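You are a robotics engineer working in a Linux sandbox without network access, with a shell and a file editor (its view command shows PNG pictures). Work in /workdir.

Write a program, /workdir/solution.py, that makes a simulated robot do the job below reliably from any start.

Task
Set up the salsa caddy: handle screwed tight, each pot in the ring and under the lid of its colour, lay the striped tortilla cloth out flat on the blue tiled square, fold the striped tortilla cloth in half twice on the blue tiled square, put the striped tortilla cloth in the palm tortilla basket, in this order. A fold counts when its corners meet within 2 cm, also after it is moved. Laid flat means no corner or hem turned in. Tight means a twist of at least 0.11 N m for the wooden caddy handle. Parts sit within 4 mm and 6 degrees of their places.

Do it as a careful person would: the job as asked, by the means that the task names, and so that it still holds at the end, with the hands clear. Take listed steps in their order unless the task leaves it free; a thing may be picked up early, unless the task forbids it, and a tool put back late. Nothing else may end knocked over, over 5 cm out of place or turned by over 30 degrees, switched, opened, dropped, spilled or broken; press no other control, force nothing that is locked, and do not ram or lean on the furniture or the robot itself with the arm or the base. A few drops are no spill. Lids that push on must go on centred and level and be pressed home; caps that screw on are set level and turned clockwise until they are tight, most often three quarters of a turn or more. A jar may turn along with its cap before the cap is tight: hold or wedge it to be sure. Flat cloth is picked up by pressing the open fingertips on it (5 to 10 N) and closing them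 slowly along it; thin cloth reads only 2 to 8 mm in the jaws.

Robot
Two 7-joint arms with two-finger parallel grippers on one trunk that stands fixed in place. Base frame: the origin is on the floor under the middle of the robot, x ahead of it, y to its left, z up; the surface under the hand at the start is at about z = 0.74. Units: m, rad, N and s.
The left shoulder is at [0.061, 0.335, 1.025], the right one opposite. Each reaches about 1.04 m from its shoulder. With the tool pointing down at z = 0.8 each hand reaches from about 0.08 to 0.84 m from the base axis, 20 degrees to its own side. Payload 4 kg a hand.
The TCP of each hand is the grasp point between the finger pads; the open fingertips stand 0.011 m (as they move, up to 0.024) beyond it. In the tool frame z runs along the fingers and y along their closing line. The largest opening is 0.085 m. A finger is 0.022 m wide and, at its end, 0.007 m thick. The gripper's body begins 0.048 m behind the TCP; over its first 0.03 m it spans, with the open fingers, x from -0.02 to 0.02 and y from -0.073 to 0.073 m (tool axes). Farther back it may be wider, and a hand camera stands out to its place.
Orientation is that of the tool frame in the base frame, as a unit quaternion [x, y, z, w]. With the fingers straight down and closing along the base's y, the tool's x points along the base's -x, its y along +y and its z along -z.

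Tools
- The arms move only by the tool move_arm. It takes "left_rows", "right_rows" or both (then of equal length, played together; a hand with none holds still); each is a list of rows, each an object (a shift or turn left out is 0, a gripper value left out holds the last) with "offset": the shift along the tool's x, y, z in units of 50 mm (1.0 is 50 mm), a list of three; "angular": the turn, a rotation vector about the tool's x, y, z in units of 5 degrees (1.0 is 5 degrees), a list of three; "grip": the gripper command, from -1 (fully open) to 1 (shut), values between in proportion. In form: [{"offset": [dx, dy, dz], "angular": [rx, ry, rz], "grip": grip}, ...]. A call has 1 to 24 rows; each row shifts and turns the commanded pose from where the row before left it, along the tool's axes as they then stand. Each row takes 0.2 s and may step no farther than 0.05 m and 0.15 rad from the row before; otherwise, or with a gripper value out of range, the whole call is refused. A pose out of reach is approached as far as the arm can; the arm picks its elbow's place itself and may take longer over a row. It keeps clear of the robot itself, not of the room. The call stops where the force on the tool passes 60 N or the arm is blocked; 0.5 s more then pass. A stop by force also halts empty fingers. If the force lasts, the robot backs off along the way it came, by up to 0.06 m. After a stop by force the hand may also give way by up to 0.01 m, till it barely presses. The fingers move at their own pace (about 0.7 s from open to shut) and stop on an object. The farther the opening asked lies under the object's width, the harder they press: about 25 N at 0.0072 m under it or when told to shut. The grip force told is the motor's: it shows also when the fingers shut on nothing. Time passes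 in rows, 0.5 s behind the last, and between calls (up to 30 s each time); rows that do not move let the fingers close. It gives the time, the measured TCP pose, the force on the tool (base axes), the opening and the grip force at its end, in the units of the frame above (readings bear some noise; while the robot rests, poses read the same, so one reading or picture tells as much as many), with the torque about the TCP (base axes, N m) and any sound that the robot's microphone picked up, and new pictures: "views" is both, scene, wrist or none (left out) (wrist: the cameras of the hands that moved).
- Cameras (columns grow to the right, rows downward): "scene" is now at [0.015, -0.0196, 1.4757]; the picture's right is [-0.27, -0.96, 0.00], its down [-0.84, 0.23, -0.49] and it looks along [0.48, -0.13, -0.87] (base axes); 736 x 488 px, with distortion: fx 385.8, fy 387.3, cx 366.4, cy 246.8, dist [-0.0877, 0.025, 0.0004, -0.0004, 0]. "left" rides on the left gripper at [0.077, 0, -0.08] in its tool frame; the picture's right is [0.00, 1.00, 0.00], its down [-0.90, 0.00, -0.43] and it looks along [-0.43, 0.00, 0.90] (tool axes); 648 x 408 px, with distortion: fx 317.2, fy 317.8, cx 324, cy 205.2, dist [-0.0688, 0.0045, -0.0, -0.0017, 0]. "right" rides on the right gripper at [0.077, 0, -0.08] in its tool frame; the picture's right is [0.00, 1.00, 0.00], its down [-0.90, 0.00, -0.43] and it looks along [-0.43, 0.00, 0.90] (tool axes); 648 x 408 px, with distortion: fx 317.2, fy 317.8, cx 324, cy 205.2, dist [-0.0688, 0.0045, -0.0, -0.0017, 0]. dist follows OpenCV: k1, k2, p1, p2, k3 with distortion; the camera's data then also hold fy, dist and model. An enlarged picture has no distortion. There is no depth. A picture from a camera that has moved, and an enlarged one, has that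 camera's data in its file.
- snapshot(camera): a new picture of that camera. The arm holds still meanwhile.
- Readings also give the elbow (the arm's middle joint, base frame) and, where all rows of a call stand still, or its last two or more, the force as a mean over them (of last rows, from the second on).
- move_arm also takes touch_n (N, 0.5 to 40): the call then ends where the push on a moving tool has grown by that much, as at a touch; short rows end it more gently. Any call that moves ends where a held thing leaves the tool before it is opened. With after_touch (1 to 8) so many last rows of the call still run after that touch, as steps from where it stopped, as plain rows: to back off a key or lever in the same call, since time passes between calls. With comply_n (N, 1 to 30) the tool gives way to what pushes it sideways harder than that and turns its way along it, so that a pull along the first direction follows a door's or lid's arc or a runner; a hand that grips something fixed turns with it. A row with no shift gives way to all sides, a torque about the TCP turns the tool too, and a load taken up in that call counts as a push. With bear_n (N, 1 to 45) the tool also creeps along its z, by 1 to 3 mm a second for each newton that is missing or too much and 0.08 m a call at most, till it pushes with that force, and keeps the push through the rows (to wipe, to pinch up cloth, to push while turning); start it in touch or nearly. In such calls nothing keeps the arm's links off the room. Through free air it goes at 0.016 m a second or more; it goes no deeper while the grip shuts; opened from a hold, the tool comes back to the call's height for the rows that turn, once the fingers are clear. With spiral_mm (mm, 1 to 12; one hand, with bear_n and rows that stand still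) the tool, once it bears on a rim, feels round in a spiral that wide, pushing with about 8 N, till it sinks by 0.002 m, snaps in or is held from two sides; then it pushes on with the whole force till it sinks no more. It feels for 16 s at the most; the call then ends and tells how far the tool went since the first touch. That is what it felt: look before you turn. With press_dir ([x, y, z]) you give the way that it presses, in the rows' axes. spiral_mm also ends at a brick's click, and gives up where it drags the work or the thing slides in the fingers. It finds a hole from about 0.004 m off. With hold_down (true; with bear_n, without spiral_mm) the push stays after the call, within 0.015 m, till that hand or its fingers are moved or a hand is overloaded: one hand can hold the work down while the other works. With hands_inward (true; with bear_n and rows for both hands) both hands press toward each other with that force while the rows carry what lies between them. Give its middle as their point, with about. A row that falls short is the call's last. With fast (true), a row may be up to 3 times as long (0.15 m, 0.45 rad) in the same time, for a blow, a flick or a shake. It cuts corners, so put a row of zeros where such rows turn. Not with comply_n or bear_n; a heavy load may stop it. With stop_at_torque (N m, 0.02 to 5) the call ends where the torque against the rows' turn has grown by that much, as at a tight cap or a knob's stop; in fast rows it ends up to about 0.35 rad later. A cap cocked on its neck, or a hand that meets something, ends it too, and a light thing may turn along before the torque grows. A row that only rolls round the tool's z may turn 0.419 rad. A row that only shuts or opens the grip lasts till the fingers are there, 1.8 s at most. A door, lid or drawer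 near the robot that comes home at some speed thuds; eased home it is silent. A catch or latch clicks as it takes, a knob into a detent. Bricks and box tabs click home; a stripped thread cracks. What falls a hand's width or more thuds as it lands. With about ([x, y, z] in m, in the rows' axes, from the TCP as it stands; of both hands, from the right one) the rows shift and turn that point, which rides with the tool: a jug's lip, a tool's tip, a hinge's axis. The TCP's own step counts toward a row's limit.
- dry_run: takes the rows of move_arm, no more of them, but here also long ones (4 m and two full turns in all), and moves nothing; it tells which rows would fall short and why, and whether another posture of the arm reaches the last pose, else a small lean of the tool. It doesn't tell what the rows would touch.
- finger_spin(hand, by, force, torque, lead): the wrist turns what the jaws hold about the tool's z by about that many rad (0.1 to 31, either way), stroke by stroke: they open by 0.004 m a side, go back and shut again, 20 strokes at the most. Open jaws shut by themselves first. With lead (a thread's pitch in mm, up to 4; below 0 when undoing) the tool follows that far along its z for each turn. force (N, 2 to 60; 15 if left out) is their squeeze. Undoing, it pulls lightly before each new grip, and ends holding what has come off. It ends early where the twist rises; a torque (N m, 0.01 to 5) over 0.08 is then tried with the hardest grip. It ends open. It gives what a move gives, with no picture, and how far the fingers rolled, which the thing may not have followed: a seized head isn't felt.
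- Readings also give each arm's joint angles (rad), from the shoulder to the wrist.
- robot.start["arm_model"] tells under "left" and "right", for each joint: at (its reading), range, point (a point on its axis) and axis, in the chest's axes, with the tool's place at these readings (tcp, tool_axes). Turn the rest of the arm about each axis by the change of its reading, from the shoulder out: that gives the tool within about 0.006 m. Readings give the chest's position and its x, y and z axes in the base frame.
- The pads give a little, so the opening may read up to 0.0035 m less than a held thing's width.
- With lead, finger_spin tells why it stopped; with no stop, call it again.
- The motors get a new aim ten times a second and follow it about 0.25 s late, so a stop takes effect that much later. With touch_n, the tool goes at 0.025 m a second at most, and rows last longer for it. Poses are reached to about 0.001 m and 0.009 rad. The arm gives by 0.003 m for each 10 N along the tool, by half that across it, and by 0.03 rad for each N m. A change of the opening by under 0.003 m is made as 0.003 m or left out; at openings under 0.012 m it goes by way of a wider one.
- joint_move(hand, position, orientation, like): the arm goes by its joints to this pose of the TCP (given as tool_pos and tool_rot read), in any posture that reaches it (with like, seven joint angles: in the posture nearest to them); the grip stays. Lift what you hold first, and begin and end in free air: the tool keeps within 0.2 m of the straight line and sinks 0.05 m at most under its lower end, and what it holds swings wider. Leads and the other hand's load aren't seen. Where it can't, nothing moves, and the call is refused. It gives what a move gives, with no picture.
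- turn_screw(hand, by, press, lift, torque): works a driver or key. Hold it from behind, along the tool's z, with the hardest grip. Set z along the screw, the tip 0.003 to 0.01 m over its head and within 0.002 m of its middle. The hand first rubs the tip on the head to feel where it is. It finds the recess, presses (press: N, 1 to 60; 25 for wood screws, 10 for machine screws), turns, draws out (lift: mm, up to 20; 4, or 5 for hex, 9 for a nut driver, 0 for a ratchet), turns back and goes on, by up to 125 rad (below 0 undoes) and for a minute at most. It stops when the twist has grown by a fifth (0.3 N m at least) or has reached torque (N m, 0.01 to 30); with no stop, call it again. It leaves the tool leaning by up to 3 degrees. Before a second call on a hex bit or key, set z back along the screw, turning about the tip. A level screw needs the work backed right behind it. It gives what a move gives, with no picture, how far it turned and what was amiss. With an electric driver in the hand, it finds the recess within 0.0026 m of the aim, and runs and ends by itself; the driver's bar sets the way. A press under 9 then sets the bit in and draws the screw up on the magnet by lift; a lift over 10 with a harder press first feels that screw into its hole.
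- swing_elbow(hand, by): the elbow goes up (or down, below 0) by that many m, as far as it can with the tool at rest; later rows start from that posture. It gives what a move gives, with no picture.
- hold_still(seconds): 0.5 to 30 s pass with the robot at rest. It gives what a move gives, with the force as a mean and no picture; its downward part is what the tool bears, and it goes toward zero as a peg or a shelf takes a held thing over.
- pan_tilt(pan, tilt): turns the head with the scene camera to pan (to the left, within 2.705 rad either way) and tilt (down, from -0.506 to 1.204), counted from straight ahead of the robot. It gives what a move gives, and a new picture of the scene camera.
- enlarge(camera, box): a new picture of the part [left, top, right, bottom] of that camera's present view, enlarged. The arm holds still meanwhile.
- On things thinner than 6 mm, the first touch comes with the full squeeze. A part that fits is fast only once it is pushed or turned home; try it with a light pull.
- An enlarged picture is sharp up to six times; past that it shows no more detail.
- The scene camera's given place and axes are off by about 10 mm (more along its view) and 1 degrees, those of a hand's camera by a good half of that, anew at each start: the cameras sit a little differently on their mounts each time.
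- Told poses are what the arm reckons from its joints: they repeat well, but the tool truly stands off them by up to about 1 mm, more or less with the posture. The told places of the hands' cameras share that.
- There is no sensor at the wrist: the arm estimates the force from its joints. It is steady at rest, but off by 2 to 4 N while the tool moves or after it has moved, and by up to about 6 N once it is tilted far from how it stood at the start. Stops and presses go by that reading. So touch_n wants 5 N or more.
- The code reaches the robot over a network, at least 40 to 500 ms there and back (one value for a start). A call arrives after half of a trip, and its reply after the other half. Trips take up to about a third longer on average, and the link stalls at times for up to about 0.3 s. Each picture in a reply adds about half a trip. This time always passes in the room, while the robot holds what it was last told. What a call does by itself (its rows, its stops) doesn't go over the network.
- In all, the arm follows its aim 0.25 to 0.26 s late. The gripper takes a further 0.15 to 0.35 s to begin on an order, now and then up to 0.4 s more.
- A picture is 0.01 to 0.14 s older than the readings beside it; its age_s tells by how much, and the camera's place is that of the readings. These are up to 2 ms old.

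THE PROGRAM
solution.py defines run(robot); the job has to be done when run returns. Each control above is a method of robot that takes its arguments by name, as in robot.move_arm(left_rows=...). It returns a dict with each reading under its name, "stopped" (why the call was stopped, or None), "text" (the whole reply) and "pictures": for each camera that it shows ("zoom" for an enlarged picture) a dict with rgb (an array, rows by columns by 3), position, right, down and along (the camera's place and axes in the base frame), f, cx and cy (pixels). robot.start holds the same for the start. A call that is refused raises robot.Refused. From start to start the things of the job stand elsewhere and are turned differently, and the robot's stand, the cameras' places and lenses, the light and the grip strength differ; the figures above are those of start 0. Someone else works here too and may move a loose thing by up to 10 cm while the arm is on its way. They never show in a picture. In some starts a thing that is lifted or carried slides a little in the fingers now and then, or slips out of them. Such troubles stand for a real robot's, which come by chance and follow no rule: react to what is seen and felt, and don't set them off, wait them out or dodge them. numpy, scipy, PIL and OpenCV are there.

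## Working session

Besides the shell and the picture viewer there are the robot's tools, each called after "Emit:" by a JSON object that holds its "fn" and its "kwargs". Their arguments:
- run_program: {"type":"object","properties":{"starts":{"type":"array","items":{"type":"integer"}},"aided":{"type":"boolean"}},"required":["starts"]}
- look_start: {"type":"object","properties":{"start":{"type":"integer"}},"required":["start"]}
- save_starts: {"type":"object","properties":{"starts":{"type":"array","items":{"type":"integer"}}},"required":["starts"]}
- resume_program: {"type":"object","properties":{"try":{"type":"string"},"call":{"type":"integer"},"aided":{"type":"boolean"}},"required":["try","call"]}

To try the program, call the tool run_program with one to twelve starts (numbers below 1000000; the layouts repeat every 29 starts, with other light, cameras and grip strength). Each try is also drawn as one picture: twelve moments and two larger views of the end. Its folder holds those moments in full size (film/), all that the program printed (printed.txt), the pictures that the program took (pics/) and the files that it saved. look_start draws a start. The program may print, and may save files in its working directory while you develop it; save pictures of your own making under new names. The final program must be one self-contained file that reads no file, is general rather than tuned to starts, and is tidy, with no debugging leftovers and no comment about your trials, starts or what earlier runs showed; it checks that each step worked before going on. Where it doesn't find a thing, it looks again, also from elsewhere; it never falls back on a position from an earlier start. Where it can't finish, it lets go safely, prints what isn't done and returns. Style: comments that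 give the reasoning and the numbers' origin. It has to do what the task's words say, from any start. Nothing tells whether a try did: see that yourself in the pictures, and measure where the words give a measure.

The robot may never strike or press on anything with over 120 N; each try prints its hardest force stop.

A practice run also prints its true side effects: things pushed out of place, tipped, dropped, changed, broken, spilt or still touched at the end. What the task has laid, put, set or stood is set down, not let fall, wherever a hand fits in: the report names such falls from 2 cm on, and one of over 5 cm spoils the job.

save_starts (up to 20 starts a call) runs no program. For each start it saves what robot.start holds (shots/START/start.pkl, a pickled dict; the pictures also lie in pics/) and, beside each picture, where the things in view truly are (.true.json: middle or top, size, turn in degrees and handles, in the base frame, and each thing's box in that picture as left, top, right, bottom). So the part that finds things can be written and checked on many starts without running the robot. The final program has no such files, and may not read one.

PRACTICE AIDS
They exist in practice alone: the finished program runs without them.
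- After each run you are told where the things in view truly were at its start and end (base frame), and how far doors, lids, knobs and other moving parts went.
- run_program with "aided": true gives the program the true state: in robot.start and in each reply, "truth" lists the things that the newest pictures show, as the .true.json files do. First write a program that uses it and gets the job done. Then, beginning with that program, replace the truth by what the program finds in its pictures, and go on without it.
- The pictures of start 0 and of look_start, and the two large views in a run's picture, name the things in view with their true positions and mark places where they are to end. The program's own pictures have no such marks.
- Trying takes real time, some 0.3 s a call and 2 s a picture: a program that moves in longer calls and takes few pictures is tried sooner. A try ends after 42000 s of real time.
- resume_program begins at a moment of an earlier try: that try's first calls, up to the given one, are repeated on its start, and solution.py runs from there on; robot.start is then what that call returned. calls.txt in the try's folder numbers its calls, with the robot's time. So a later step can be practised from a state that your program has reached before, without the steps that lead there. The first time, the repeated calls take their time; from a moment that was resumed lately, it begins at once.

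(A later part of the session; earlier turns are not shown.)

```bash
cd /workdir/dev; cat src/50_sheet.py; cat build.py dbg.py full.py pe.py resumed.py v5.py v6.py pf.py
```

```text
# ---------------------------------------------------------------- seeing the cloth

CLOTH = 0.295               # side of the cloth, measured as it lies flat
BASKET = 0.21               # outer side of the basket, whose corners are rounded by 0.03
BASKET_HEIGHT = 0.04
INSET = 0.032               # from a corner along the hem to a pinch: 2 cm of cloth stay beside the fingers


def fabric(rgb):
    """Masks of what has the cloth's colours, and of its magenta stripes alone. Ratios of the
    colours are used, since shadows leave them much as they are."""
    red, green, blue = np.log(np.moveaxis(cv2.GaussianBlur(rgb, (0, 0), 0.8), -1, 0) + 0.02)
    warmth, pink = red - blue, (red + blue) / 2 - green     # warmth: tiles under -0.2, cloth 0.15, wood 0.58
    striped = (pink > 0.08) & (warmth > 0.12) & (blue > green - 0.05) & (blue - green > 0.6 * pink - 0.15)
    return striped | ((warmth > -0.06) & (warmth < 0.35) & (np.abs(pink) < 0.1)), striped & (pink > 0.35)


def fabric_on_weave(rgb):
    """The same in the basket, which tints the cloth; its weave has only a third as much blue as red."""
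    stripes = fabric(rgb)[1]
    return grown(stripes, 1) | (rgb[..., 2] > 0.5 * rgb[..., 0] + 0.02), stripes


def ramp(value, bad, good):
    """A mark that goes from 0 at `bad` to 1 at `good`."""
    return np.clip((value - bad) / (good - bad), 0, 1)


class Block:
    """Something that stands on the table: a box with rounded corners, or a cylinder.
    Of a hollow one only the wall is in the way."""

    def __init__(self, frame, width, radius, height, hollow=False):
        self.frame, self.radius, self.height, self.hollow = frame, radius, height, hollow
        self.straight = width / 2 - radius

    def outside(self, points):
        """How far points lie outside its outline; below 0 within."""
        past = np.abs(self.frame.local(points)) - self.straight
        return np.linalg.norm(np.maximum(past, 0), axis=-1) + np.minimum(past.max(axis=-1), 0) - self.radius

    def clearance(self, balls):
        """The least gap to any of the balls (x, y, z, radius)."""
        beside = np.abs(self.outside(balls)) if self.hollow else np.maximum(self.outside(balls), 0)
        return np.min(np.hypot(beside, np.maximum(balls[:, 2] - TABLE - self.height, 0)) - balls[:, 3])

    def silhouette(self, view, chart, height):
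        """1 where it covers a chart that is drawn at that height."""
        rim = self.frame.world(np.sign(OUTWARD) * self.straight + OUTWARD * self.radius)
        rays = np.concatenate([above(rim, 0.005), above(rim, self.height)]) - view.pos
        points = view.pos + rays * (TABLE + height - view.pos[2]) / rays[:, 2:]
        hull = cv2.convexHull(np.int32(chart.index(points)[:, ::-1] * 16))
        return cv2.fillConvexPoly(np.zeros(chart.xy.shape[:2], np.float32), hull, 1, shift=4)


def basket_at(frame):
    return Block(frame, BASKET, 0.03, BASKET_HEIGHT, hollow=True)


def find_basket(view, near):
    """The basket within 0.13 m of `near`: its opening, as a step up in yellow, is matched at every turn."""
    chart, small = (Chart(Frame(near), (-half, half), (-half, half), 0.002) for half in (0.289, 0.159))
    red, green, blue = np.log(np.moveaxis(cv2.GaussianBlur(view.draw(chart, BASKET_HEIGHT)[0], (0, 0), 1), -1, 0) + 0.01)
    yellow = np.clip(2 * green - red - blue, 0.12, 0.45)        # wood 0.1 to 0.25, the weave 0.3 and more
    found = []
    for yaw in np.radians(np.arange(-44, 46, 2)):
        basket = basket_at(Frame(near, yaw))
        # The outer walls count for neither side, since they take on the colour of what they face.
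        within, around = (area * (1 - cv2.GaussianBlur(area, (0, 0), 4)) for area in
                          (np.float32(basket.outside(small.xy) < -0.004), 1 - basket.silhouette(view, small, BASKET_HEIGHT)))
        _, best, _, place = cv2.minMaxLoc(cv2.matchTemplate(yellow, within / within.sum() - around / around.sum(), cv2.TM_CCORR))
        found.append((best, Frame(chart.point(place[::-1]) - small.origin, yaw)))
    contrast, frame = max(found, key=lambda entry: entry[0])
    note("basket", contrast, frame.centre, frame.yaw)
    return basket_at(frame) if contrast > 0.08 else None


def find_board(view, square):
    """The purple prep board right of the square, in a list that is empty if it is not seen."""
    chart = Chart(square, (-0.22, 0.1), (-0.5, -0.1), 0.002)
    rgb, seen = view.draw(chart, BOARD)
    red, green, blue = np.moveaxis(cv2.GaussianBlur(rgb, (0, 0), 1), -1, 0)
    purple = main_blob(opened(seen & (np.minimum(red, blue) > 1.07 * green), 6))
    return [Block(*bounding_box(chart.xy[purple]), 0, BOARD)] if purple.any() else []


def find_stripes(view, chart, height):
    """Points of the largest cluster of the cloth's stripes. Nothing else in the room is magenta,
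    whereas the floor beyond the table's edge has much the cloth's hue."""
    rgb, seen = view.draw(chart, height)
    stripes = opened(fabric(rgb)[1] & seen, 1)
    points = chart.xy[stripes & main_blob(grown(stripes, round(0.04 / chart.cell)), stripes)]
    return points if len(points) * chart.cell ** 2 > 3e-4 else None


class Tip:
    """A corner of the cloth's outline, with the directions of the two edges that leave it."""

    def __init__(self, sheet, index):
        self.index, self.point = index, sheet.along(index)
        self.edges = unit([sheet.along(index + 45 * way) - sheet.along(index + 6 * way) for way in (1, -1)])
        self.inward = unit(self.edges.sum(axis=0))
        self.angle = np.arccos(np.clip(self.edges[0] @ self.edges[1], -1, 1))
        # A true corner of the cloth is square, and has one stripe, which runs along one of its edges.
        # That stripe is 11 mm wide, and begins 18 mm from one hem and 30 mm from the opposite one.
        steps = np.arange(0.006, 0.056, 0.002)
        patch = self.point + steps[:, None, None] * self.edges[0] + steps[:, None] * self.edges[1]
        stripes = sheet.chart.read(sheet.stripes, patch)
        band = (steps > 0.013) & (steps < 0.047)
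        match = max(ndimage.maximum_filter1d(side[band], 5, axis=0).mean(axis=1).max() - 4 * side[~band].mean()
                    for side in (stripes, stripes.T))
        self.true = ramp(match, 0.4, 0.9) * ramp(abs(self.angle - np.pi / 2), 0.65, 0.25)


class Sheet:
    """The cloth as one view shows it on a chart. What the `hidden` blocks cover is left out,
    since the caddy's stone and its white pot have the cloth's hue."""

    def __init__(self, view, chart, hidden=(), height=0.003, masks=fabric):
        self.chart = chart
        rgb, seen = view.draw(chart, height)
        for block in hidden:
            seen &= block.silhouette(view, chart, height) == 0
        mask, stripes = masks(rgb)
        mask = main_blob(opened(closed(mask & seen, 1), round(0.004 / chart.cell)), stripes)
        self.mask = ndimage.binary_fill_holes(mask)
        self.stripes = stripes & self.mask
        if self.stripes.sum() * chart.cell ** 2 < 2e-4:
            raise Trouble("the cloth was not seen")
        self.open = self.mask.sum() * (chart.cell / CLOTH) ** 2     # the share of it that lies open
        self.centre = chart.xy[self.mask].mean(axis=0)
        self.depth = ndimage.distance_transform_edt(self.mask) * chart.cell
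        edge = ndimage.gaussian_filter1d(chart.point(outline(self.mask)), 1.5, axis=0, mode="wrap")
        length = np.concatenate([[0], np.cumsum(np.linalg.norm(np.diff(edge, axis=0), axis=1))])
        self.edge = np.stack([np.interp(np.arange(0, length[-1], 0.001), length, values) for values in edge.T], axis=1)

    def along(self, millimetres):
        """Points of the outline, which runs anticlockwise."""
        return self.edge[millimetres % len(self.edge)]

    def tips(self):
        ahead, behind = (np.roll(self.edge, shift, axis=0) - self.edge for shift in (-25, 25))
        angle = np.angle((behind @ [1, 1j]) / (ahead @ [1, 1j])) % (2 * np.pi)
        sharpest = (angle == ndimage.minimum_filter1d(angle, 45, mode="wrap")) & (angle < 2.65)
        return [Tip(self, index) for index in np.flatnonzero(sharpest)]

    def hem(self):
        """How much each point of the outline looks like a hem: stripes run along a hem or square
        to it, while a chance fold cuts them at any angle. Angles times four make the two alike."""
        down, across = np.gradient(cv2.GaussianBlur(np.float32(self.stripes), (0, 0), 1.5))
        slope = (down + 1j * across) * np.exp(1j * self.chart.frame.yaw) * (self.depth > 0.006)
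        grain, weight = (ndimage.gaussian_filter(layer, 0.015 / self.chart.cell)
                         for layer in (slope ** 4, np.abs(slope) ** 4))
        grain /= weight + 1e-7
        tangent = unit(np.roll(self.edge, -12, axis=0) - np.roll(self.edge, 12, axis=0)) @ [1, 1j]
        rows, cols = np.round(self.chart.index(self.edge)).astype(int).T
        return np.real(grain[rows, cols] / tangent ** 4)

    def corners(self):
        """Where straight lines fitted to four sides meet: far left, near left, near right, far right."""
        frame, size = bounding_box(self.edge, self.chart.frame.yaw)
        local = frame.local(self.edge)
        side = np.argmin(np.hstack([size / 2 - local, size / 2 + local]), axis=1)
        lines = []
        for number in range(4):
            dx, dy, x, y = cv2.fitLine(np.float32(self.edge[side == number] * 1000), cv2.DIST_L1, 0, 0.01, 0.001)[:, 0]
            lines.append(np.cross([x / 1000, y / 1000, 1], [dx, dy, 0]))
        meets = np.cross(lines, np.roll(lines, -1, axis=0))
        return meets[:, :2] / (meets[:, 2:] + 1e-9)

    @property
    def sides(self):
        """Lengths of the left, near, right and far side."""
        return np.linalg.norm(self.corners - np.roll(self.corners, -1, axis=0), axis=1)

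    def ends(self):
        """The points of the outline that lie nearest to the corners."""
        return self.edge[np.linalg.norm(self.corners[:, None] - self.edge, axis=-1).argmin(axis=1)]

    @property
    def blunt(self):
        """How far the outline stays short of each corner: 0.004 at a whole one, more at one turned in."""
        return np.linalg.norm(self.corners - self.ends, axis=1)

    def pinch_place(self, tip, along, inset):
        """The place nearest to a tip at which jaws that close across `along` stand well within the
        outline. A hem that gets into the jaws is squeezed into a lasting curl."""
        near, inset = tip.point, inset + 0.006 * (1 - tip.true)
        cells = self.chart.xy[self.mask & (np.linalg.norm(self.chart.xy - near, axis=-1) < 0.075)]
        margins = Frame((0, 0), heading(along)).world([(x, y) for x in (-0.011, 0.011) for y in (-0.03, 0.03)]
                                                      + [(-inset, 0), (inset, 0)])
        outside = (1 - self.chart.read(self.mask, cells[:, None] + margins)).sum(axis=1)
        return cells[np.argmin(np.linalg.norm(cells - near, axis=1) + 0.02 * outside)]

    def handholds(self, inset):
        """Pairs of places to hang the cloth up by, each with a mark and the direction in which the
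        rest of the cloth lies. Best is a whole hem with its two corners. Hung by part of a hem, the
        cloth comes down with the next hem in the open, and two corners are neighbours two times in three."""
        for first, second in itertools.permutations(self.tips, 2):
            length = (second.index - first.index) % len(self.edge)
            chord = dist(first.point, second.point)
            if not 0.115 < chord < 1.1 * CLOTH:
                continue
            hem = ramp(np.roll(self.hem, -first.index)[12:length - 12].mean(), 0.0, 0.75)
            hem *= ramp(chord * 1000 / length, 0.8, 0.94)
            mark = max(hem, 0.3) * min(chord / CLOTH, 1) + 0.25 * (first.true + second.true)
            along = second.point - first.point
            if hem > 0.3 or first.index < second.index:
                places = [self.pinch_place(tip, along, inset) for tip in (first, second)]
                yield mark, places, toward(heading(along) + np.pi / 2) if hem > 0.3 else unit(self.centre - np.mean(places, axis=0))


import glob,sys
def source(extra=()):
    return ''.join(open(f).read() for f in sorted(glob.glob('/workdir/dev/src/*.py'))).rstrip('\n')+'\n'+''.join('\n'+open(f).read() for f in extra)
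if __name__=='__main__':
    open('/workdir/dev/sol.py','w').write(source())
    open('/workdir/solution.py','w').write(source(sys.argv[1:]))
    compile(open('/workdir/solution.py').read(),'solution.py','exec')
# ---- debug wrapper (development only)
import time as _time, pickle as _pickle, builtins as _b, traceback as _tb
np.set_printoptions(precision=4,suppress=True,linewidth=200)
TRUTH={}; REAL=5000
def log(*a):
    with open('out.txt','a') as f: _b.print(*a,file=f)
_call=Rig.call
_n=[0]; _t0=_time.time()
def _note(r,name,args):
    for x in r.get('truth') or []: TRUTH[x['name']]=x
    with open('log.pkl','ab') as f:
        _pickle.dump((_n[0],name,{k:v for k,v in r.items() if k!='pictures'}),f)
def _dcall(self,control,**k):
    if _time.time()-_t0>REAL: raise TimeoutError()
    try: r=_call(self,control,**k)
    except Trouble as e:
        log('   REFUSED',control,e); raise
    _n[0]+=1
    _note(r,control,k)
    if 'left_tool_pos' in r and control not in('snapshot','enlarge'):
        hs=[h for h in HANDS if h+'_rows' in k or k.get('hand')==h]
        extra=[l for l in r['text'].split('\n') if not l.startswith(('left_','right_','chest','head','clock','truth','stopped','left joints allow','right joints allow'))]
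        opts={a:b for a,b in k.items() if not a.endswith('_rows') and a not in('position','orientation','like')}
        log(f"  #{_n[0]} {control} t={r['clock']} real={_time.time()-_t0:.0f}",opts or '',*[f"{h[0]}[{len(k.get(h+'_rows',()))}] p={r[h+'_tool_pos']} F={r[h+'_ft_force']} Mz={r[h+'_moment'][2]} o={r[h+'_opening']} g={r[h+'_finger_force']} q7={r[h+'_joint angles'][6]} e={r[h+'_elbow']}" for h in hs],r['stopped'] or '',extra or '')
    else: log(f"  #{_n[0]} {control}",k.get('camera',''))
    return r
Rig.call=_dcall
_init=Rig.__init__
def _dinit(self,robot):
    _init(self,robot); _note(robot.start,'start',{})
Rig.__init__=_dinit
def keep(name,obj): _pickle.dump(obj,open(name+'.pkl','wb'))
NAME={'red pot':'red salsa pot','green pot':'green salsa pot','white pot':'white cream pot','red lid':'red pot lid','green lid':'green pot lid','white lid':'white pot lid','brown handle':'wooden caddy handle'}
HALF={'pot':.021,'lid':.015,'handle':.062}
def perr(p):
    t=TRUTH.get(NAME.get(str(p)))
    s=f"{p} s{p.support:.2f} t{np.degrees(p.tilt):.0f}"
    return s+(f"/{t['tilt']} e{((p.at(HALF[p.kind])-t['centre'])*1e3).round(1)}" if t else f" {p.foot}")
def note(tag,*a):
    log('NOTE',tag,*[perr(x) if isinstance(x,Part) and tag!='seat' else (round(float(x),4) if isinstance(x,(float,np.floating)) else x) for x in a])
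def print(*a): log('PRINT',*a)
_lay=Layout.__init__
def _dlay(self,*a):
    _lay(self,*a); t=TRUTH.get('stone caddy base')
    log('NOTE layout stud',((self.stud-t['centre'])[:2]*1e3).round(1) if t else self.stud,' | '.join(perr(t) if t.kind!='ring' else '%.2f'%t.support for t in self.tops.values()),'H %.2f'%self.handle.support,'loose',*['%s%s%.2f'%(p.colour[0],p.kind[0],p.support) for p in self.loose.values()])
Layout.__init__=_dlay
ROUNDS=13; _k=[0]; PEEK=False
def own(): return np.array(TRUTH['striped tortilla cloth']['own_corners'])
def keep_look(view):
    _k[0]+=1; keep('look%02d'%_k[0],('' if view.camera=='scene' else '*',view.picture,TRUTH.get('striped tortilla cloth')))
def note_sheet(job,s):
    t=TRUTH.get('striped tortilla cloth')
    log('NOTE look',_k[0],'open %.2f sides %s blunt %s'%(s.open,(s.sides*1e3).round(),(s.blunt*1e3).round()) if s else None,*((t['lies_open'],(np.c_[job.square.local(own()),own()[:,2]-TABLE]*1000).round().astype(int).tolist()) if t else ()))
def peek(rig):
    if PEEK:
        rig.snap('left'); log('PEEK',((own()-TRUTH['blue tiled square'].get('top',TRUTH['blue tiled square'].get('centre')))*1000).round().astype(int).tolist())
_run=run; _fw=find_workplace
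def find_workplace(rig):
    sq=_fw(rig); keep('cal',(sq.centre,sq.yaw,rig.mounts,TRUTH)); return sq
_cj=ClothJob.__init__
def _dcj(self,*a):
    log('NOTE act CADDY@%d'%self_clock(a[0]))
    for n in ['stone caddy base',*NAME.values()]:
        if n in TRUTH: log('CEND',n,TRUTH[n]['centre'],TRUTH[n]['tilt'],TRUTH[n]['foot_top_z'])
    _cj(self,*a)
def self_clock(rig): return rig.state['clock']
ClothJob.__init__=_dcj
class Enough(Exception): pass
_lk=ClothJob.look; LIMIT=22
def _dlk(self):
    if _k[0]>=LIMIT: raise Enough()
    return _lk(self)
ClothJob.look=_dlk; ROUNDS=30
def run(robot):
    try: _run(robot); log('NOTE DONE')
    except Exception: log(_tb.format_exc())
    if TRUTH: o=own(); log('NOTE act END %.0f'%(1e3*np.linalg.norm(o[:,None]-o,axis=2).max()))
PEEK=True; REAL=4300
CALS=[([0.4648036711796062, 0.08048392493279398], -0.0010225242409893092, {'scene': [-0.001906970984276569, -0.0033635648907065253, 0.005465933715456269, 0.008905206443643747, -0.0008093770921435666, -0.017342951416736634, -4.992268520870157e-05, -3.4098733907017526e-05, 2.7651975717484497e-05], 'left': [-0.0014259557601442843, -0.0016505806411072916, 0.002358543187730253, -0.0039451376241229925, -0.0032901390038072133, -0.014956271858800722, -2.7224425979897707e-05, -0.00010305114379369792, 0.00010500055001985164], 'right': [0.0028325919419081684, 0.002696269155640038, 0.000410088536890483, 0.0012400385898486202, -0.005120704658912121, -0.005019589648074382, 7.715696532140252e-05, 0.0001371950679736853, -6.755280631020886e-05]}, [0.585, -0.22]), ([0.4146588928613961, 0.030445779362523], 0.0007660050812391388, {'scene': [-0.005980289246319347, 0.00819171145813922, -0.008160136144971636, -0.007839271300279567, -0.00685829278732374, 0.0017817538521043177, 0.00011770557423978882, -4.140108413720146e-05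, -2.78350065767355e-05], 'left': [0.0007204338962554565, 0.005393568947904113, -0.005780928548064711, -0.005231580255731234, 0.0010970796716394966, -0.013024341016283488, -0.000321281256889265, 0.00038334996716587344, -0.00016286452325597458], 'right': [-0.003527265272647649, 0.0012086741679739202, -0.006068034424443618, -0.0017801652486748335, -0.0004135519199078447, -0.006229140898946319, 0.00020285561791916684, -0.00034143978890260163, -0.00015673069121056226]}, [0.559, -0.22])]
def resumed(robot):
    rig=Rig(robot); rig.head=rig.call('snapshot',camera='scene')['pictures']['scene']
    c,y,m,b=min(CALS,key=lambda e:dist(e[3],TRUTH['stone caddy base']['centre']))
    square=Frame(c,y); rig.mounts={k:np.array(v) for k,v in m.items()}
    keep('cal',(square.centre,square.yaw,rig.mounts,TRUTH))
    return rig,square
PEEK=True
def run(robot):
    rig,sq=resumed(robot)
    try:
        c=ClothJob(rig,sq,np.array(TRUTH['stone caddy base']['centre'][:2])); c.do(); log('NOTE DONE')
    except Exception: log(_tb.format_exc())
    o=own(); log('NOTE act END %.0f'%(1e3*np.linalg.norm(o[:,None]-o,axis=2).max()))
_cd=Pair.come_down
def _dcd(self,*a):
    _cd(self,*a); peek(self.rig)
Pair.come_down=_dcd
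import sys,glob,re,numpy as np
for r in sys.argv[1:]:
  for run in sorted(glob.glob('/workdir/runs/'+r)):
    L=open(run+'/out.txt').read().split('\n'); buf=[];on=0
    for i,l in enumerate(L):
        if l.startswith('NOTE pinch'):
            buf=[]
            t0=float(re.search(r't=([\d.]+)',L[i-2]).group(1)) if 't=' in L[i-2] else 0
            for m in L[i-1:i+9]:
                if 'move_arm' in m and len(buf)<3: buf.append('%.1f:'%(float(re.search(r't=([\d.]+)',m).group(1))-t0)+' '.join('%.1f/%2.0f'%(float(o)*1e3,float(g)) for o,g in re.findall(r' o=([-\d.e]+) g=([-\d.e]+)',m)))
        if l.startswith('NOTE act F'): print(run[14:],l.split()[2].ljust(3),' | '.join(buf))
```

```bash
cd /workdir/dev; python3 pf.py '093*' '092*' '095*' '096*' '097*' | cut -c1-150; python3 folds.py '093*' | cut -c1-150
```

```text
093_start186 F1  12.6:1.9/37 1.6/37 | 18.8:1.6/36 1.6/37 | 20.2:1.6/37 1.6/37
093_start186 F2  10.7:2.6/37 2.9/ 9 | 17.1:1.9/37 2.9/ 9 | 18.5:1.9/36 2.9/10
093_start186 F3  4.3:3.2/ 8 4.5/10 | 10.5:3.2/ 7 3.8/ 9 | 12.9:3.2/ 7 3.8/ 8
093_start187 F1  20.5:1.6/41 1.6/40 | 27.2:1.6/40 1.6/40 | 28.5:1.6/40 1.6/40
093_start187 F2x 3.9:2.0/16 2.4/40 | 5.4:2.0/16 2.4/40 | 7.8:51.6/ 0 50.4/ 0
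093_start187 F2  9.3:3.2/ 8 2.4/40 | 15.1:2.4/ 6 2.4/40 | 16.0:2.4/ 6 2.4/40
093_start189 F1  9.1:1.9/15 1.9/16 | 15.0:1.9/14 1.9/16 | 16.3:1.9/15 1.9/16
093_start189 F2  9.8:3.0/10 3.0/14 | 15.7:2.2/ 8 3.0/14 | 16.6:2.2/ 9 3.0/14
093_start191 F1  8.7:2.1/18 2.1/19 | 14.3:2.1/18 2.1/18 | 15.6:2.1/18 2.1/18
093_start191 F2x 6.6:2.1/36 2.4/36 | 8.0:2.1/36 2.4/36 | 10.3:50.4/ 0 50.8/ 0
093_start191 F2  12.2:2.4/18 2.4/36 | 18.0:2.1/16 2.4/36 | 19.2:2.1/16 2.4/36
093_start192 F1  9.0:2.0/10 2.4/11 | 14.5:2.0/10 2.0/10 | 15.6:2.0/10 2.0/10
093_start192 F1  7.2:1.5/42 2.0/42 | 12.9:1.5/42 2.0/42 | 14.0:1.5/41 2.0/42
093_start192 F2  3.7:2.4/14 2.0/27 | 9.3:2.0/13 1.5/26 | 10.1:2.0/12 1.5/27
093_start193 F1  15.7:1.7/43 1.9/43 | 21.2:1.7/43 1.7/43 | 22.4:1.7/43 1.7/44
093_start193 F2x 8.8:1.7/42 2.4/21 | 10.1:1.7/43 2.4/21 | 12.3:50.4/ 0 49.9/ 1
093_start193 F2  11.1:3.1/11 4.1/ 6 | 16.7:2.9/11 3.6/ 6 | 17.8:2.9/11 3.6/ 6
093_start193 F3  3.9:4.1/ 9 3.6/ 7 | 9.4:3.6/ 6 1.9/43 | 11.2:3.6/ 6 1.9/42
093_start194 F1  9.1:1.9/ 9 1.9/17 | 14.9:1.9/ 9 1.9/18 | 16.3:1.9/ 8 1.9/17
093_start194 F2x 8.9:1.9/42 2.9/16 | 10.4:1.9/42 2.9/17 | 12.7:50.4/ 0 50.4/ 0
093_start194 F2  16.0:8.4/29 3.6/ 6 | 21.8:2.9/ 6 3.6/ 6 | 22.7:2.9/ 7 3.6/ 6
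093_start194 F3  4.1:2.9/19 1.9/16 | 10.1:2.9/18 1.9/16 | 13.0:2.9/18 1.9/15
093_start195 F1  15.3:2.0/43 2.0/43 | 21.4:2.0/43 2.0/44 | 22.9:2.0/43 2.0/42
093_start195 F2x 4.1:2.0/43 2.0/20 | 5.7:2.0/43 2.0/20 | 8.2:50.8/ 0 50.8/ 0
093_start195 F2  4.3:2.7/43 5.6/ 6 | 10.4:2.4/43 2.0/43 | 11.9:2.4/43 2.0/44
093_start196 F1  9.0:2.3/ 5 2.1/11 | 15.0:2.3/ 6 2.1/11 | 16.4:2.3/ 5 2.1/11
093_start196 F2  3.9:2.3/27 2.3/14 | 9.9:2.1/27 2.1/12 | 11.2:2.1/27 2.1/11
093_start197 F1  9.2:2.0/17 2.0/24 | 15.3:2.0/17 2.0/24 | 16.6:2.0/17 2.0/24
093_start197 F2  6.2:2.3/29 2.3/36 | 12.1:2.3/28 2.3/37 | 13.3:2.3/28 2.3/37
093_start197 F3  4.3:4.8/ 6 2.9/19 | 10.3:2.9/37 2.9/19 | 12.4:2.9/37 2.9/19
092_start130 F1  14.2:2.0/18 2.0/12 | 19.7:2.0/18 2.0/12 | 20.9:2.0/18 2.0/12
092_start130 F2x 6.8:2.0/45 2.4/45 | 8.3:2.0/45 2.4/45 | 10.5:50.3/ 0 50.7/ 0
092_start130 F2  9.5:2.4/45 2.7/21 | 15.1:2.4/45 2.7/21 | 16.2:2.4/44 2.7/21
092_start130 F3  4.2:2.7/44 8.2/21 | 9.9:2.7/44 2.4/44 | 12.0:2.7/45 2.4/45
095_start130 F1  7.4:1.7/44 1.7/45 | 13.2:1.7/45 1.7/45 | 14.4:1.7/44 1.7/45
095_start130 F2  10.5:2.0/18 | 12.7:2.0/18 2.7/15 | 17.9:2.0/18 2.7/15
096_start130 F1  10.9:1.7/45 1.7/45 | 16.3:1.7/45 1.7/45 | 17.5:1.7/44 1.7/45
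096_start130 F2  8.9:3.1/14 | 11.1:2.7/14 2.7/15 | 16.0:2.7/14 2.7/15
097_start130 F1  6.4:1.7/44 1.7/45 | 11.9:1.7/45 1.7/45 | 13.1:1.7/44 1.7/45
097_start130 F2  14.1:2.0/12 3.1/17 | 19.9:2.0/13 3.1/16 | 21.1:2.0/12 3.1/18
093:186  F1    3 a-b(  3, -2,  0) d-c(  1,  2,  0)                  [1.6, 1.6] 7 open 0.49 sides 292 144 289 147 blunt 6 4 2 2 
093:186  F2   10 a-b(  1,  7,  0) d-c( -2, -4, -6) b-c(  5, -5, -7) [1.9, 2.9] 8 open 0.26 sides 153 152 148 140 blunt 3 9 4 3 
093:186  F3   29 a-b(  2,  5,  0) d-c( -4, 19, -6) b-c( -2, 23, -9) [3.2, 3.8] 10 open 0.26 sides 152 154 147 143 blunt 3 10 2 6 
093:187  F1    9 a-b(  9,  2,  0) d-c(  3,  3, -6)                  [1.6, 1.6] 11 open 0.51 sides 299 147 294 147 blunt 4 5 2 1 
093:187  F2x  16 a-b( 16,  1,  0) d-c(  6,  3, -6)                  [2.0, 2.4] 12 open 0.50 sides 301 148 286 145 blunt 7 7 2 2 
093:187  F2   30 a-b(-16, -8,  1) d-c( -5,-16, -2) b-c( 14,  8, -4) [2.4, 2.4] 13 open 0.27 sides 160 158 149 142 blunt 2 11 6 2 
093:189  F1    7 a-b(  5,  3, -5) d-c( -1,  0, -4)                  [1.9, 1.9] 7 open 0.50 sides 296 147 294 145 blunt 6 5 3 0 
093:189  F2   20 a-b( -2,  5,  4) d-c( -4, -8, -4) b-c( -4,-18, -9) [2.2, 3.0] 8 open 0.27 sides 150 162 158 144 blunt 5 8 11 3 
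093:191  F1    6 a-b(  3,  1, -6) d-c(  2,  1,  0)                  [2.1, 2.1] 7 open 0.50 sides 295 142 294 148 blunt 5 4 9 4 
093:191  F2x   7 a-b(  4,  2, -6) d-c(  2, -1,  0)                  [2.1, 2.4] 8 open 0.48 sides 284 143 293 145 blunt 2 3 7 6 
093:191  F2   22 a-b(-12,  1,  1) d-c(-11,-19,  2) b-c(  4, -7,  0) [2.1, 2.4] 9 open 0.26 sides 161 156 147 137 blunt 5 11 4 1 
093:192  F1   22 a-b( -7, -1, -1) d-c( -9,-20, -2)                  [2.0, 2.0] 11 open 0.51 sides 307 147 290 150 blunt 5 15 10 5 
093:192  F1    8 a-b( -5, -4,  0) d-c( -3, -8,  0)                  [1.5, 2.0] 14 open 0.51 sides 302 146 292 149 blunt 6 6 5 2 
093:192  F2  235 a-b( 11,-183, -2) d-c(-27,-227,  0) b-c(  7,  6,  2) [2.0, 1.5] 15 open 0.34 sides 150 235 174 159 blunt 10 1 4 10 
093:193  F1    7 a-b(  5,  0, -1) d-c(  6,  5,  0)                  [1.7, 1.7] 8 open 0.50 sides 296 144 291 148 blunt 4 5 7 3 
093:193  F2x   4 a-b(  4,  0, -1) d-c( -1, -3,  0)                  [1.7, 2.4] 9 open 0.48 sides 290 144 280 148 blunt 7 6 6 2 
093:193  F2    5 a-b(  0,  2,  3) d-c(  1, -3,  0) b-c(  3,  0, -3) [2.9, 3.6] 10 open 0.26 sides 150 147 151 145 blunt 1 3 6 2 
093:193  F3    9 a-b(  0,  1,  3) d-c( -2, -3, -1) b-c(  0,  5, -3) [3.6, 1.9] 12 open 0.25 sides 148 151 142 145 blunt 3 3 8 2 
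093:194  F1   12 a-b( 11,  0,  5) d-c(  8,  3, -3)                  [1.9, 1.9] 11 open 0.50 sides 297 146 292 146 blunt 7 5 2 2 
093:194  F2x  12 a-b( 11,  1,  5) d-c(  4,  1, -4)                  [1.9, 2.9] 12 open 0.49 sides 288 145 291 145 blunt 5 5 2 2 
093:194  F2   19 a-b(-16, -6, -2) d-c( -3, -4, -4) b-c( 12,  6,-10) [2.9, 3.6] 13 open 0.26 sides 156 152 149 142 blunt 2 8 3 2 
093:194  F3   45 a-b(  3, 22,  0) d-c(-20, -6, -3) b-c(-29,-34, -9) [2.9, 1.9] 15 open 0.25 sides 147 146 151 145 blunt 4 13 5 6 
093:195  F1   25 a-b(  4, -2, -2) d-c(-14, 21, -4)                  [2.0, 2.0] 10 open 0.50 sides 293 148 292 147 blunt 2 5 4 2 
093:195  F2x  21 a-b(  2, -2, -2) d-c(-13, 16, -4)                  [2.0, 2.0] 11 open 0.49 sides 293 147 284 145 blunt 2 7 2 4 
093:195  F2   42 a-b(-18,-12,  0) d-c( -8, 20,-12) b-c( 16, 38,-12) [2.4, 2.0] 12 open 0.26 sides 156 163 146 138 blunt 2 16 11 3 
093:196  F1   11 a-b( 11,  3, -1) d-c(  4,  3,-10)                  [2.3, 2.1] 9 open 0.51 sides 303 147 291 148 blunt 5 7 2 1 
093:196  F2   31 a-b(-16,  0,  1) d-c( -8, -7, -9) b-c( 15, 14,-10) [2.1, 2.1] 10 open 0.27 sides 165 168 150 136 blunt 3 9 11 6 
093:197  F1    5 a-b( -4,  3, -3) d-c(  0,  0, -1)                  [2.0, 2.0] 8 open 0.49 sides 294 145 293 144 blunt 4 4 3 1 
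093:197  F2   10 a-b( -3,  3,  0) d-c( -3, -3,  0) b-c(  5, -3, -7) [2.3, 2.3] 9 open 0.25 sides 154 145 148 144 blunt 4 4 4 5 
093:197  F3   24 a-b(  0,  3,  0) d-c(-13,-19,  8) b-c(-13,-15, -3) [2.9, 2.9] 11 open 0.25 sides 148 156 137 142 blunt 3 13 3 1 
```

```bash
cd /workdir/dev; grep -v "^PEEK" /workdir/runs/097_start130/out.txt | cut -c1-330 | sed -n 1,60p
```

```text
  #1 snapshot scene
  #2 move_arm t=220.0 real=2  l[1] p=[0.46, 0.3982, 1.0498] F=[0.4, -1.5, 0.2] Mz=-0.09 o=0.0401 g=0.1 q7=0.223 e=[0.1601, 0.3388, 1.4328] r[1] p=[0.4602, -0.3612, 1.0502] F=[1.4, -0.1, -1.0] Mz=-0.06 o=0.0394 g=0.1 q7=0.0 e=[0.1529, -0.3669, 1.4342]  
  #3 enlarge scene
NOTE board [(array([-0.0798, -0.3556]), array([0.0643, 0.1477]))] 0.0399
  #4 move_arm t=221.8 real=5  l[1] p=[0.4599, 0.398, 1.0499] F=[1.4, -1.6, 0.8] Mz=-0.11 o=0.0401 g=0.1 q7=0.215 e=[0.1601, 0.3388, 1.4328] r[1] p=[0.4606, -0.3624, 1.0504] F=[0.4, -0.1, 0.3] Mz=-0.03 o=0.0394 g=0.0 q7=-0.002 e=[0.1561, -0.3679, 1.433]  
  #5 enlarge scene
  #6 enlarge scene
NOTE basket 0.217 [0.3384 0.3584] 0.0349
NOTE look 1 open 0.98 sides [290. 291. 288. 290.] blunt [1. 3. 5. 5.] 0.98 [[143, 164, 1], [143, -127, 1], [-144, -138, 6], [-149, 159, 1]]
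NOTE pair [0.4071 0.0444 0.0032 0.2385 0.004  0.    ] (3.141592653589793, 3.141592653589793) 0.0144
  #7 move_arm t=228.1 real=15  l[22] p=[0.409, 0.1631, 0.7672] F=[-0.8, -0.7, 0.8] Mz=0.05 o=0.0401 g=0.0 q7=0.906 e=[0.3019, 0.252, 1.36] r[22] p=[0.4059, -0.0743, 0.7684] F=[0.9, 0.0, 1.3] Mz=0.1 o=0.0394 g=0.0 q7=0.407 e=[0.339, -0.2492, 1.3302]  
  #8 snapshot left
  #9 move_arm t=229.7 real=22 {'bear_n': 8} l[4] p=[0.4088, 0.1632, 0.7632] F=[-0.3, 1.8, 8.0] Mz=0.06 o=0.0405 g=0.8 q7=0.904 e=[0.3061, 0.2501, 1.357] r[4] p=[0.4063, -0.0738, 0.7632] F=[-1.7, -2.4, 7.5] Mz=0.01 o=0.0401 g=1.1 q7=0.398 e=[0.3408, -0.245, 1.327]  
  #10 move_arm t=231.1 real=29 {'bear_n': 8} l[4] p=[0.4088, 0.1632, 0.7631] F=[-0.5, 1.8, 8.4] Mz=0.05 o=0.0405 g=1.1 q7=0.904 e=[0.3061, 0.2501, 1.357] r[4] p=[0.4063, -0.0738, 0.7632] F=[-1.8, -2.5, 7.8] Mz=0.0 o=0.0401 g=1.1 q7=0.398 e=[0.3408, -0.245, 1.327]  
  #11 move_arm t=237.5 real=72 {'bear_n': 8} l[15] p=[0.4077, 0.1623, 0.7647] F=[-1.3, -0.9, 7.6] Mz=0.02 o=0.0017 g=44.4 q7=0.901 e=[0.3039, 0.2501, 1.3582] r[15] p=[0.4081, -0.0741, 0.765] F=[0.1, -0.7, 8.0] Mz=-0.1 o=0.0017 g=44.7 q7=0.407 e=[0.3411, -0.2499, 1.328]  
NOTE pinch [0.0017, 0.0017] [44.4, 44.7]
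  #12 snapshot left
  #13 move_arm t=243.0 real=111  l[23] p=[0.1784, 0.1905, 0.9336] F=[0.5, -1.8, -1.6] Mz=-0.07 o=0.0017 g=44.9 q7=1.1 e=[0.1239, 0.3239, 1.4409] r[23] p=[0.1783, -0.05, 0.9323] F=[0.4, -0.4, -0.6] Mz=-0.11 o=0.0017 g=44.6 q7=0.49 e=[0.2441, -0.2968, 1.4019]  
  #14 move_arm t=244.2 real=118  l[3] p=[0.1789, 0.1904, 0.9336] F=[0.2, -1.9, -1.2] Mz=-0.09 o=0.0017 g=44.3 q7=1.1 e=[0.1239, 0.3239, 1.4409] r[3] p=[0.1787, -0.05, 0.9322] F=[0.6, -0.2, -1.2] Mz=-0.12 o=0.0017 g=44.8 q7=0.49 e=[0.2441, -0.2968, 1.4019]  
NOTE lifted [0.0017, 0.0017]
  #15 snapshot left
  #16 move_arm t=250.1 real=164  l[24] p=[0.3942, 0.1665, 0.8036] F=[-0.6, 0.9, 0.4] Mz=-0.11 o=0.0017 g=45.6 q7=1.335 e=[0.311, 0.2711, 1.357] r[24] p=[0.3025, -0.0512, 0.8026] F=[-0.8, 0.2, -1.1] Mz=0.06 o=0.0017 g=44.5 q7=0.239 e=[0.301, -0.25, 1.361]  
  #17 move_arm t=255.7 real=215  l[24] p=[0.5311, 0.0201, 0.8033] F=[-0.8, -0.5, -0.6] Mz=-0.06 o=0.0017 g=45.3 q7=1.874 e=[0.379, 0.179, 1.254] r[24] p=[0.3114, -0.0655, 0.8016] F=[-1.1, 0.4, -0.1] Mz=0.04 o=0.0017 g=44.6 q7=-0.232 e=[0.2639, -0.251, 1.3839]  
  #18 move_arm t=257.3 real=230  l[5] p=[0.5428, -0.0105, 0.7758] F=[0.1, 0.5, -1.3] Mz=-0.04 o=0.0017 g=44.3 q7=1.864 e=[0.3881, 0.1758, 1.2389] r[5] p=[0.3234, -0.0964, 0.7741] F=[-0.8, 0.3, 0.0] Mz=0.09 o=0.0017 g=44.2 q7=-0.278 e=[0.2699, -0.224, 1.3738]  
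  #19 move_arm t=259.5 real=246  l[4] p=[0.5429, -0.0104, 0.776] F=[0.3, 0.7, -2.0] Mz=-0.07 o=0.0218 g=0.1 q7=1.864 e=[0.3881, 0.1758, 1.2389] r[4] p=[0.3234, -0.0963, 0.7742] F=[-0.8, 0.3, -0.1] Mz=0.07 o=0.0218 g=0.1 q7=-0.278 e=[0.2699, -0.224, 1.3738]  
  #20 move_arm t=260.4 real=251  l[1] p=[0.5451, -0.0105, 0.7882] F=[-0.2, 1.1, 0.4] Mz=-0.04 o=0.0218 g=0.0 q7=1.874 e=[0.3861, 0.1799, 1.245] r[1] p=[0.3232, -0.0972, 0.7889] F=[0.4, 1.5, -1.0] Mz=-0.02 o=0.0218 g=0.0 q7=-0.286 e=[0.256, -0.2291, 1.383]  
  #21 move_arm t=262.5 real=253  l[7] p=[0.5433, -0.0111, 0.9247] F=[-0.5, -1.4, -0.2] Mz=-0.18 o=0.0394 g=0.1 q7=1.927 e=[0.352, 0.1931, 1.2951] r[7] p=[0.3218, -0.0956, 0.9244] F=[0.3, -0.2, -0.4] Mz=-0.21 o=0.0394 g=0.1 q7=-0.274 e=[0.154, -0.2901, 1.433]  
  #22 move_arm t=263.5 real=255  l[2] p=[0.5552, -0.0066, 0.9623] F=[0.4, -0.8, 0.2] Mz=-0.01 o=0.0394 g=0.1 q7=1.979 e=[0.3509, 0.1931, 1.2961] r[2] p=[0.3128, -0.1004, 0.9629] F=[0.0, -1.4, -0.1] Mz=-0.03 o=0.0394 g=0.0 q7=-0.271 e=[0.125, -0.3048, 1.44]  
NOTE act F1
  #23 move_arm t=268.6 real=260  l[22] p=[0.4586, 0.3982, 1.0521] F=[0.0, 1.2, -0.2] Mz=-0.07 o=0.0394 g=0.1 q7=0.213 e=[0.1581, 0.339, 1.4339] r[22] p=[0.4613, -0.3619, 1.051] F=[0.3, -1.0, -0.4] Mz=-0.07 o=0.0394 g=0.1 q7=0.099 e=[0.159, -0.3359, 1.434]  
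  #24 enlarge scene
NOTE look 2 open 0.50 sides [300. 144. 291. 148.] blunt [7. 5. 2. 0.] 0.51 [[120, 86, 1], [-161, -10, 1], [-168, -15, 6], [108, 88, 2]]
NOTE pair [0.4121 0.0047 0.3376 0.1198 0.004  0.    ] (0, 0) 0.0145
  #25 move_arm t=274.7 real=270  l[24] p=[0.391, 0.0649, 0.7671] F=[1.1, -1.2, 1.1] Mz=-0.08 o=0.0394 g=0.0 q7=-2.232 e=[0.272, 0.1867, 1.3589] r[24] p=[0.4334, -0.0541, 0.7681] F=[-0.8, -1.6, -0.6] Mz=0.07 o=0.0394 g=0.2 q7=-1.513 e=[0.3009, -0.187, 1.338]  
  #26 snapshot left
  #27 move_arm t=276.5 real=283 {'bear_n': 8} l[4] p=[0.3921, 0.0637, 0.7645] F=[0.0, -0.2, 7.0] Mz=-0.03 o=0.0401 g=0.2 q7=-2.234 e=[0.2731, 0.1851, 1.357] r[4] p=[0.4336, -0.0527, 0.7648] F=[1.4, -0.6, 7.6] Mz=0.12 o=0.0401 g=1.3 q7=-1.515 e=[0.3031, -0.184, 1.3359]  
  #28 move_arm t=277.9 real=294 {'bear_n': 8} l[4] p=[0.3923, 0.0636, 0.7645] F=[-0.2, -0.1, 8.0] Mz=-0.02 o=0.0401 g=1.1 q7=-2.234 e=[0.2731, 0.1851, 1.357] r[4] p=[0.4337, -0.0527, 0.7647] F=[1.3, -0.7, 7.5] Mz=0.12 o=0.0401 g=1.7 q7=-1.515 e=[0.3031, -0.184, 1.3359]  
  #29 move_arm t=292.0 real=468 {'bear_n': 8} l[15] p=[0.3912, 0.0633, 0.766] F=[-0.6, -0.7, 8.3] Mz=-0.15 o=0.002 g=12.5 q7=-2.224 e=[0.2722, 0.186, 1.3589] r[15] p=[0.4331, -0.0532, 0.7665] F=[-1.5, -0.3, 7.9] Mz=0.01 o=0.0031 g=16.9 q7=-1.492 e=[0.3051, -0.19, 1.337]  
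NOTE pinch [0.002, 0.0031] [12.5, 16.9]
  #30 snapshot left
  #31 move_arm t=297.8 real=533  l[24] p=[0.1795, 0.1063, 0.9352] F=[1.3, -0.4, -0.7] Mz=-0.02 o=0.002 g=12.7 q7=-1.962 e=[0.1251, 0.2878, 1.4379] r[24] p=[0.1786, -0.019, 0.9325] F=[-1.1, 0.5, 0.1] Mz=-0.02 o=0.0031 g=16.5 q7=-2.119 e=[0.1481, -0.2391, 1.426]  
  #32 move_arm t=299.0 real=544  l[3] p=[0.1796, 0.1062, 0.9352] F=[1.1, -0.5, -0.9] Mz=-0.03 o=0.002 g=12.2 q7=-1.962 e=[0.1251, 0.2878, 1.4379] r[3] p=[0.1792, -0.0193, 0.9321] F=[-1.0, 0.6, 0.0] Mz=-0.01 o=0.0031 g=17.5 q7=-2.117 e=[0.1481, -0.2381, 1.426]  
NOTE lifted [0.002, 0.0031]
  #33 snapshot left
  #34 move_arm t=304.7 real=602  l[24] p=[0.3672, 0.1076, 0.7783] F=[-2.1, -0.4, -0.9] Mz=0.17 o=0.002 g=12.8 q7=-1.649 e=[0.3299, 0.211, 1.325] r[24] p=[0.368, -0.0192, 0.7799] F=[-1.2, 1.6, 0.7] Mz=-0.11 o=0.0031 g=16.9 q7=-1.819 e=[0.3138, -0.151, 1.3079]  
  #35 move_arm t=307.3 real=629  l[10] p=[0.4616, 0.1073, 0.7723] F=[0.4, -2.4, -0.1] Mz=0.03 o=0.002 g=13.0 q7=-1.662 e=[0.3721, 0.21, 1.2801] r[10] p=[0.4632, -0.0187, 0.774] F=[-0.3, 4.4, 0.5] Mz=0.0 o=0.0031 g=17.4 q7=-1.84 e=[0.3601, -0.1459, 1.256]  
  #36 move_arm t=309.2 real=640  l[4] p=[0.4627, 0.1074, 0.7725] F=[1.3, -1.8, -1.0] Mz=-0.09 o=0.0221 g=0.0 q7=-1.662 e=[0.3721, 0.21, 1.2801] r[4] p=[0.4632, -0.0186, 0.7741] F=[0.7, 2.0, -0.6] Mz=0.04 o=0.0221 g=0.0 q7=-1.84 e=[0.3601, -0.1459, 1.256]  
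  #37 move_arm t=310.1 real=646  l[1] p=[0.4632, 0.1079, 0.7872] F=[-0.5, 0.6, 1.3] Mz=0.08 o=0.0221 g=0.1 q7=-1.662 e=[0.3669, 0.214, 1.288] r[1] p=[0.4649, -0.0183, 0.7876] F=[0.1, 0.3, -1.1] Mz=-0.14 o=0.0221 g=0.0 q7=-1.803 e=[0.359, -0.16, 1.2669]  
  #38 move_arm t=312.2 real=651  l[7] p=[0.4645, 0.1071, 0.9219] F=[0.2, -1.1, 0.3] Mz=-0.1 o=0.0401 g=0.1 q7=-1.761 e=[0.314, 0.2292, 1.3449] r[7] p=[0.4638, -0.0189, 0.921] F=[0.4, 0.3, -0.8] Mz=-0.06 o=0.0401 g=0.0 q7=-1.897 e=[0.3192, -0.183, 1.322]  
  #39 move_arm t=313.4 real=653  l[2] p=[0.4639, 0.1749, 0.962] F=[0.6, -1.9, 2.9] Mz=-0.23 o=0.0401 g=0.0 q7=-1.749 e=[0.2981, 0.239, 1.3599] r[2] p=[0.4637, -0.0853, 0.962] F=[0.3, 0.9, -1.4] Mz=-0.09 o=0.0401 g=0.0 q7=-1.899 e=[0.3032, -0.1931, 1.3401]  
NOTE act F2
  #40 move_arm t=316.6 real=656  l[13] p=[0.4594, 0.3978, 1.0504] F=[-1.3, 0.9, -1.4] Mz=0.02 o=0.0401 g=0.1 q7=0.168 e=[0.1581, 0.354, 1.433] r[13] p=[0.4604, -0.3617, 1.0509] F=[-0.3, -0.3, -1.0] Mz=-0.02 o=0.0401 g=0.1 q7=0.086 e=[0.156, -0.342, 1.434]  
  #41 enlarge scene
NOTE look 3 open 0.31 sides [116. 240. 248. 142.] blunt [ 6.  1. 95.  0.] 0.31 [[-138, -33, 1], [-133, -30, 10], [-94, 74, 7], [-90, 52, 1]]
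  #42 move_arm t=318.2 real=659  l[4] p=[0.4594, 0.3975, 1.0505] F=[-1.2, 0.2, -0.6] Mz=-0.01 o=0.0401 g=0.1 q7=0.162 e=[0.159, 0.354, 1.4331] r[4] p=[0.4601, -0.3618, 1.0508] F=[-0.5, -1.0, -1.1] Mz=0.0 o=0.0401 g=0.0 q7=0.08 e=[0.156, -0.342, 1.434]  
  #43 move_arm t=319.1 real=660  l[1] p=[0.4594, 0.3975, 1.0505] F=[-1.1, 0.2, -0.6] Mz=-0.02 o=0.0401 g=0.2 q7=0.162 e=[0.159, 0.354, 1.4331] r[1] p=[0.4601, -0.3618, 1.0508] F=[-0.5, -1.1, -1.1] Mz=0.0 o=0.0401 g=0.0 q7=0.08 e=[0.156, -0.342, 1.434]  
  #44 move_arm t=319.9 real=660  l[1] p=[0.4594, 0.3975, 1.0505] F=[-1.1, 0.1, -0.6] Mz=-0.01 o=0.0401 g=0.0 q7=0.162 e=[0.159, 0.354, 1.4331] r[1] p=[0.4601, -0.3618, 1.0508] F=[-0.6, -1.0, -1.1] Mz=0.01 o=0.0401 g=0.1 q7=0.08 e=[0.156, -0.342, 1.434]  
  #45 joint_move t=320.8 real=661 {'hand': 'left'} l[0] p=[0.46, 0.3998, 1.0503] F=[0.2, 0.4, -0.5] Mz=-0.03 o=0.0401 g=0.0 q7=0.168 e=[0.1598, 0.3541, 1.4328]  
  #46 joint_move t=321.9 real=663 {'hand': 'right'} r[0] p=[0.4597, -0.3998, 1.0495] F=[0.3, 0.2, -0.3] Mz=-0.03 o=0.0401 g=0.0 q7=0.182 e=[0.1591, -0.3501, 1.433]  
Traceback (most recent call last):
```

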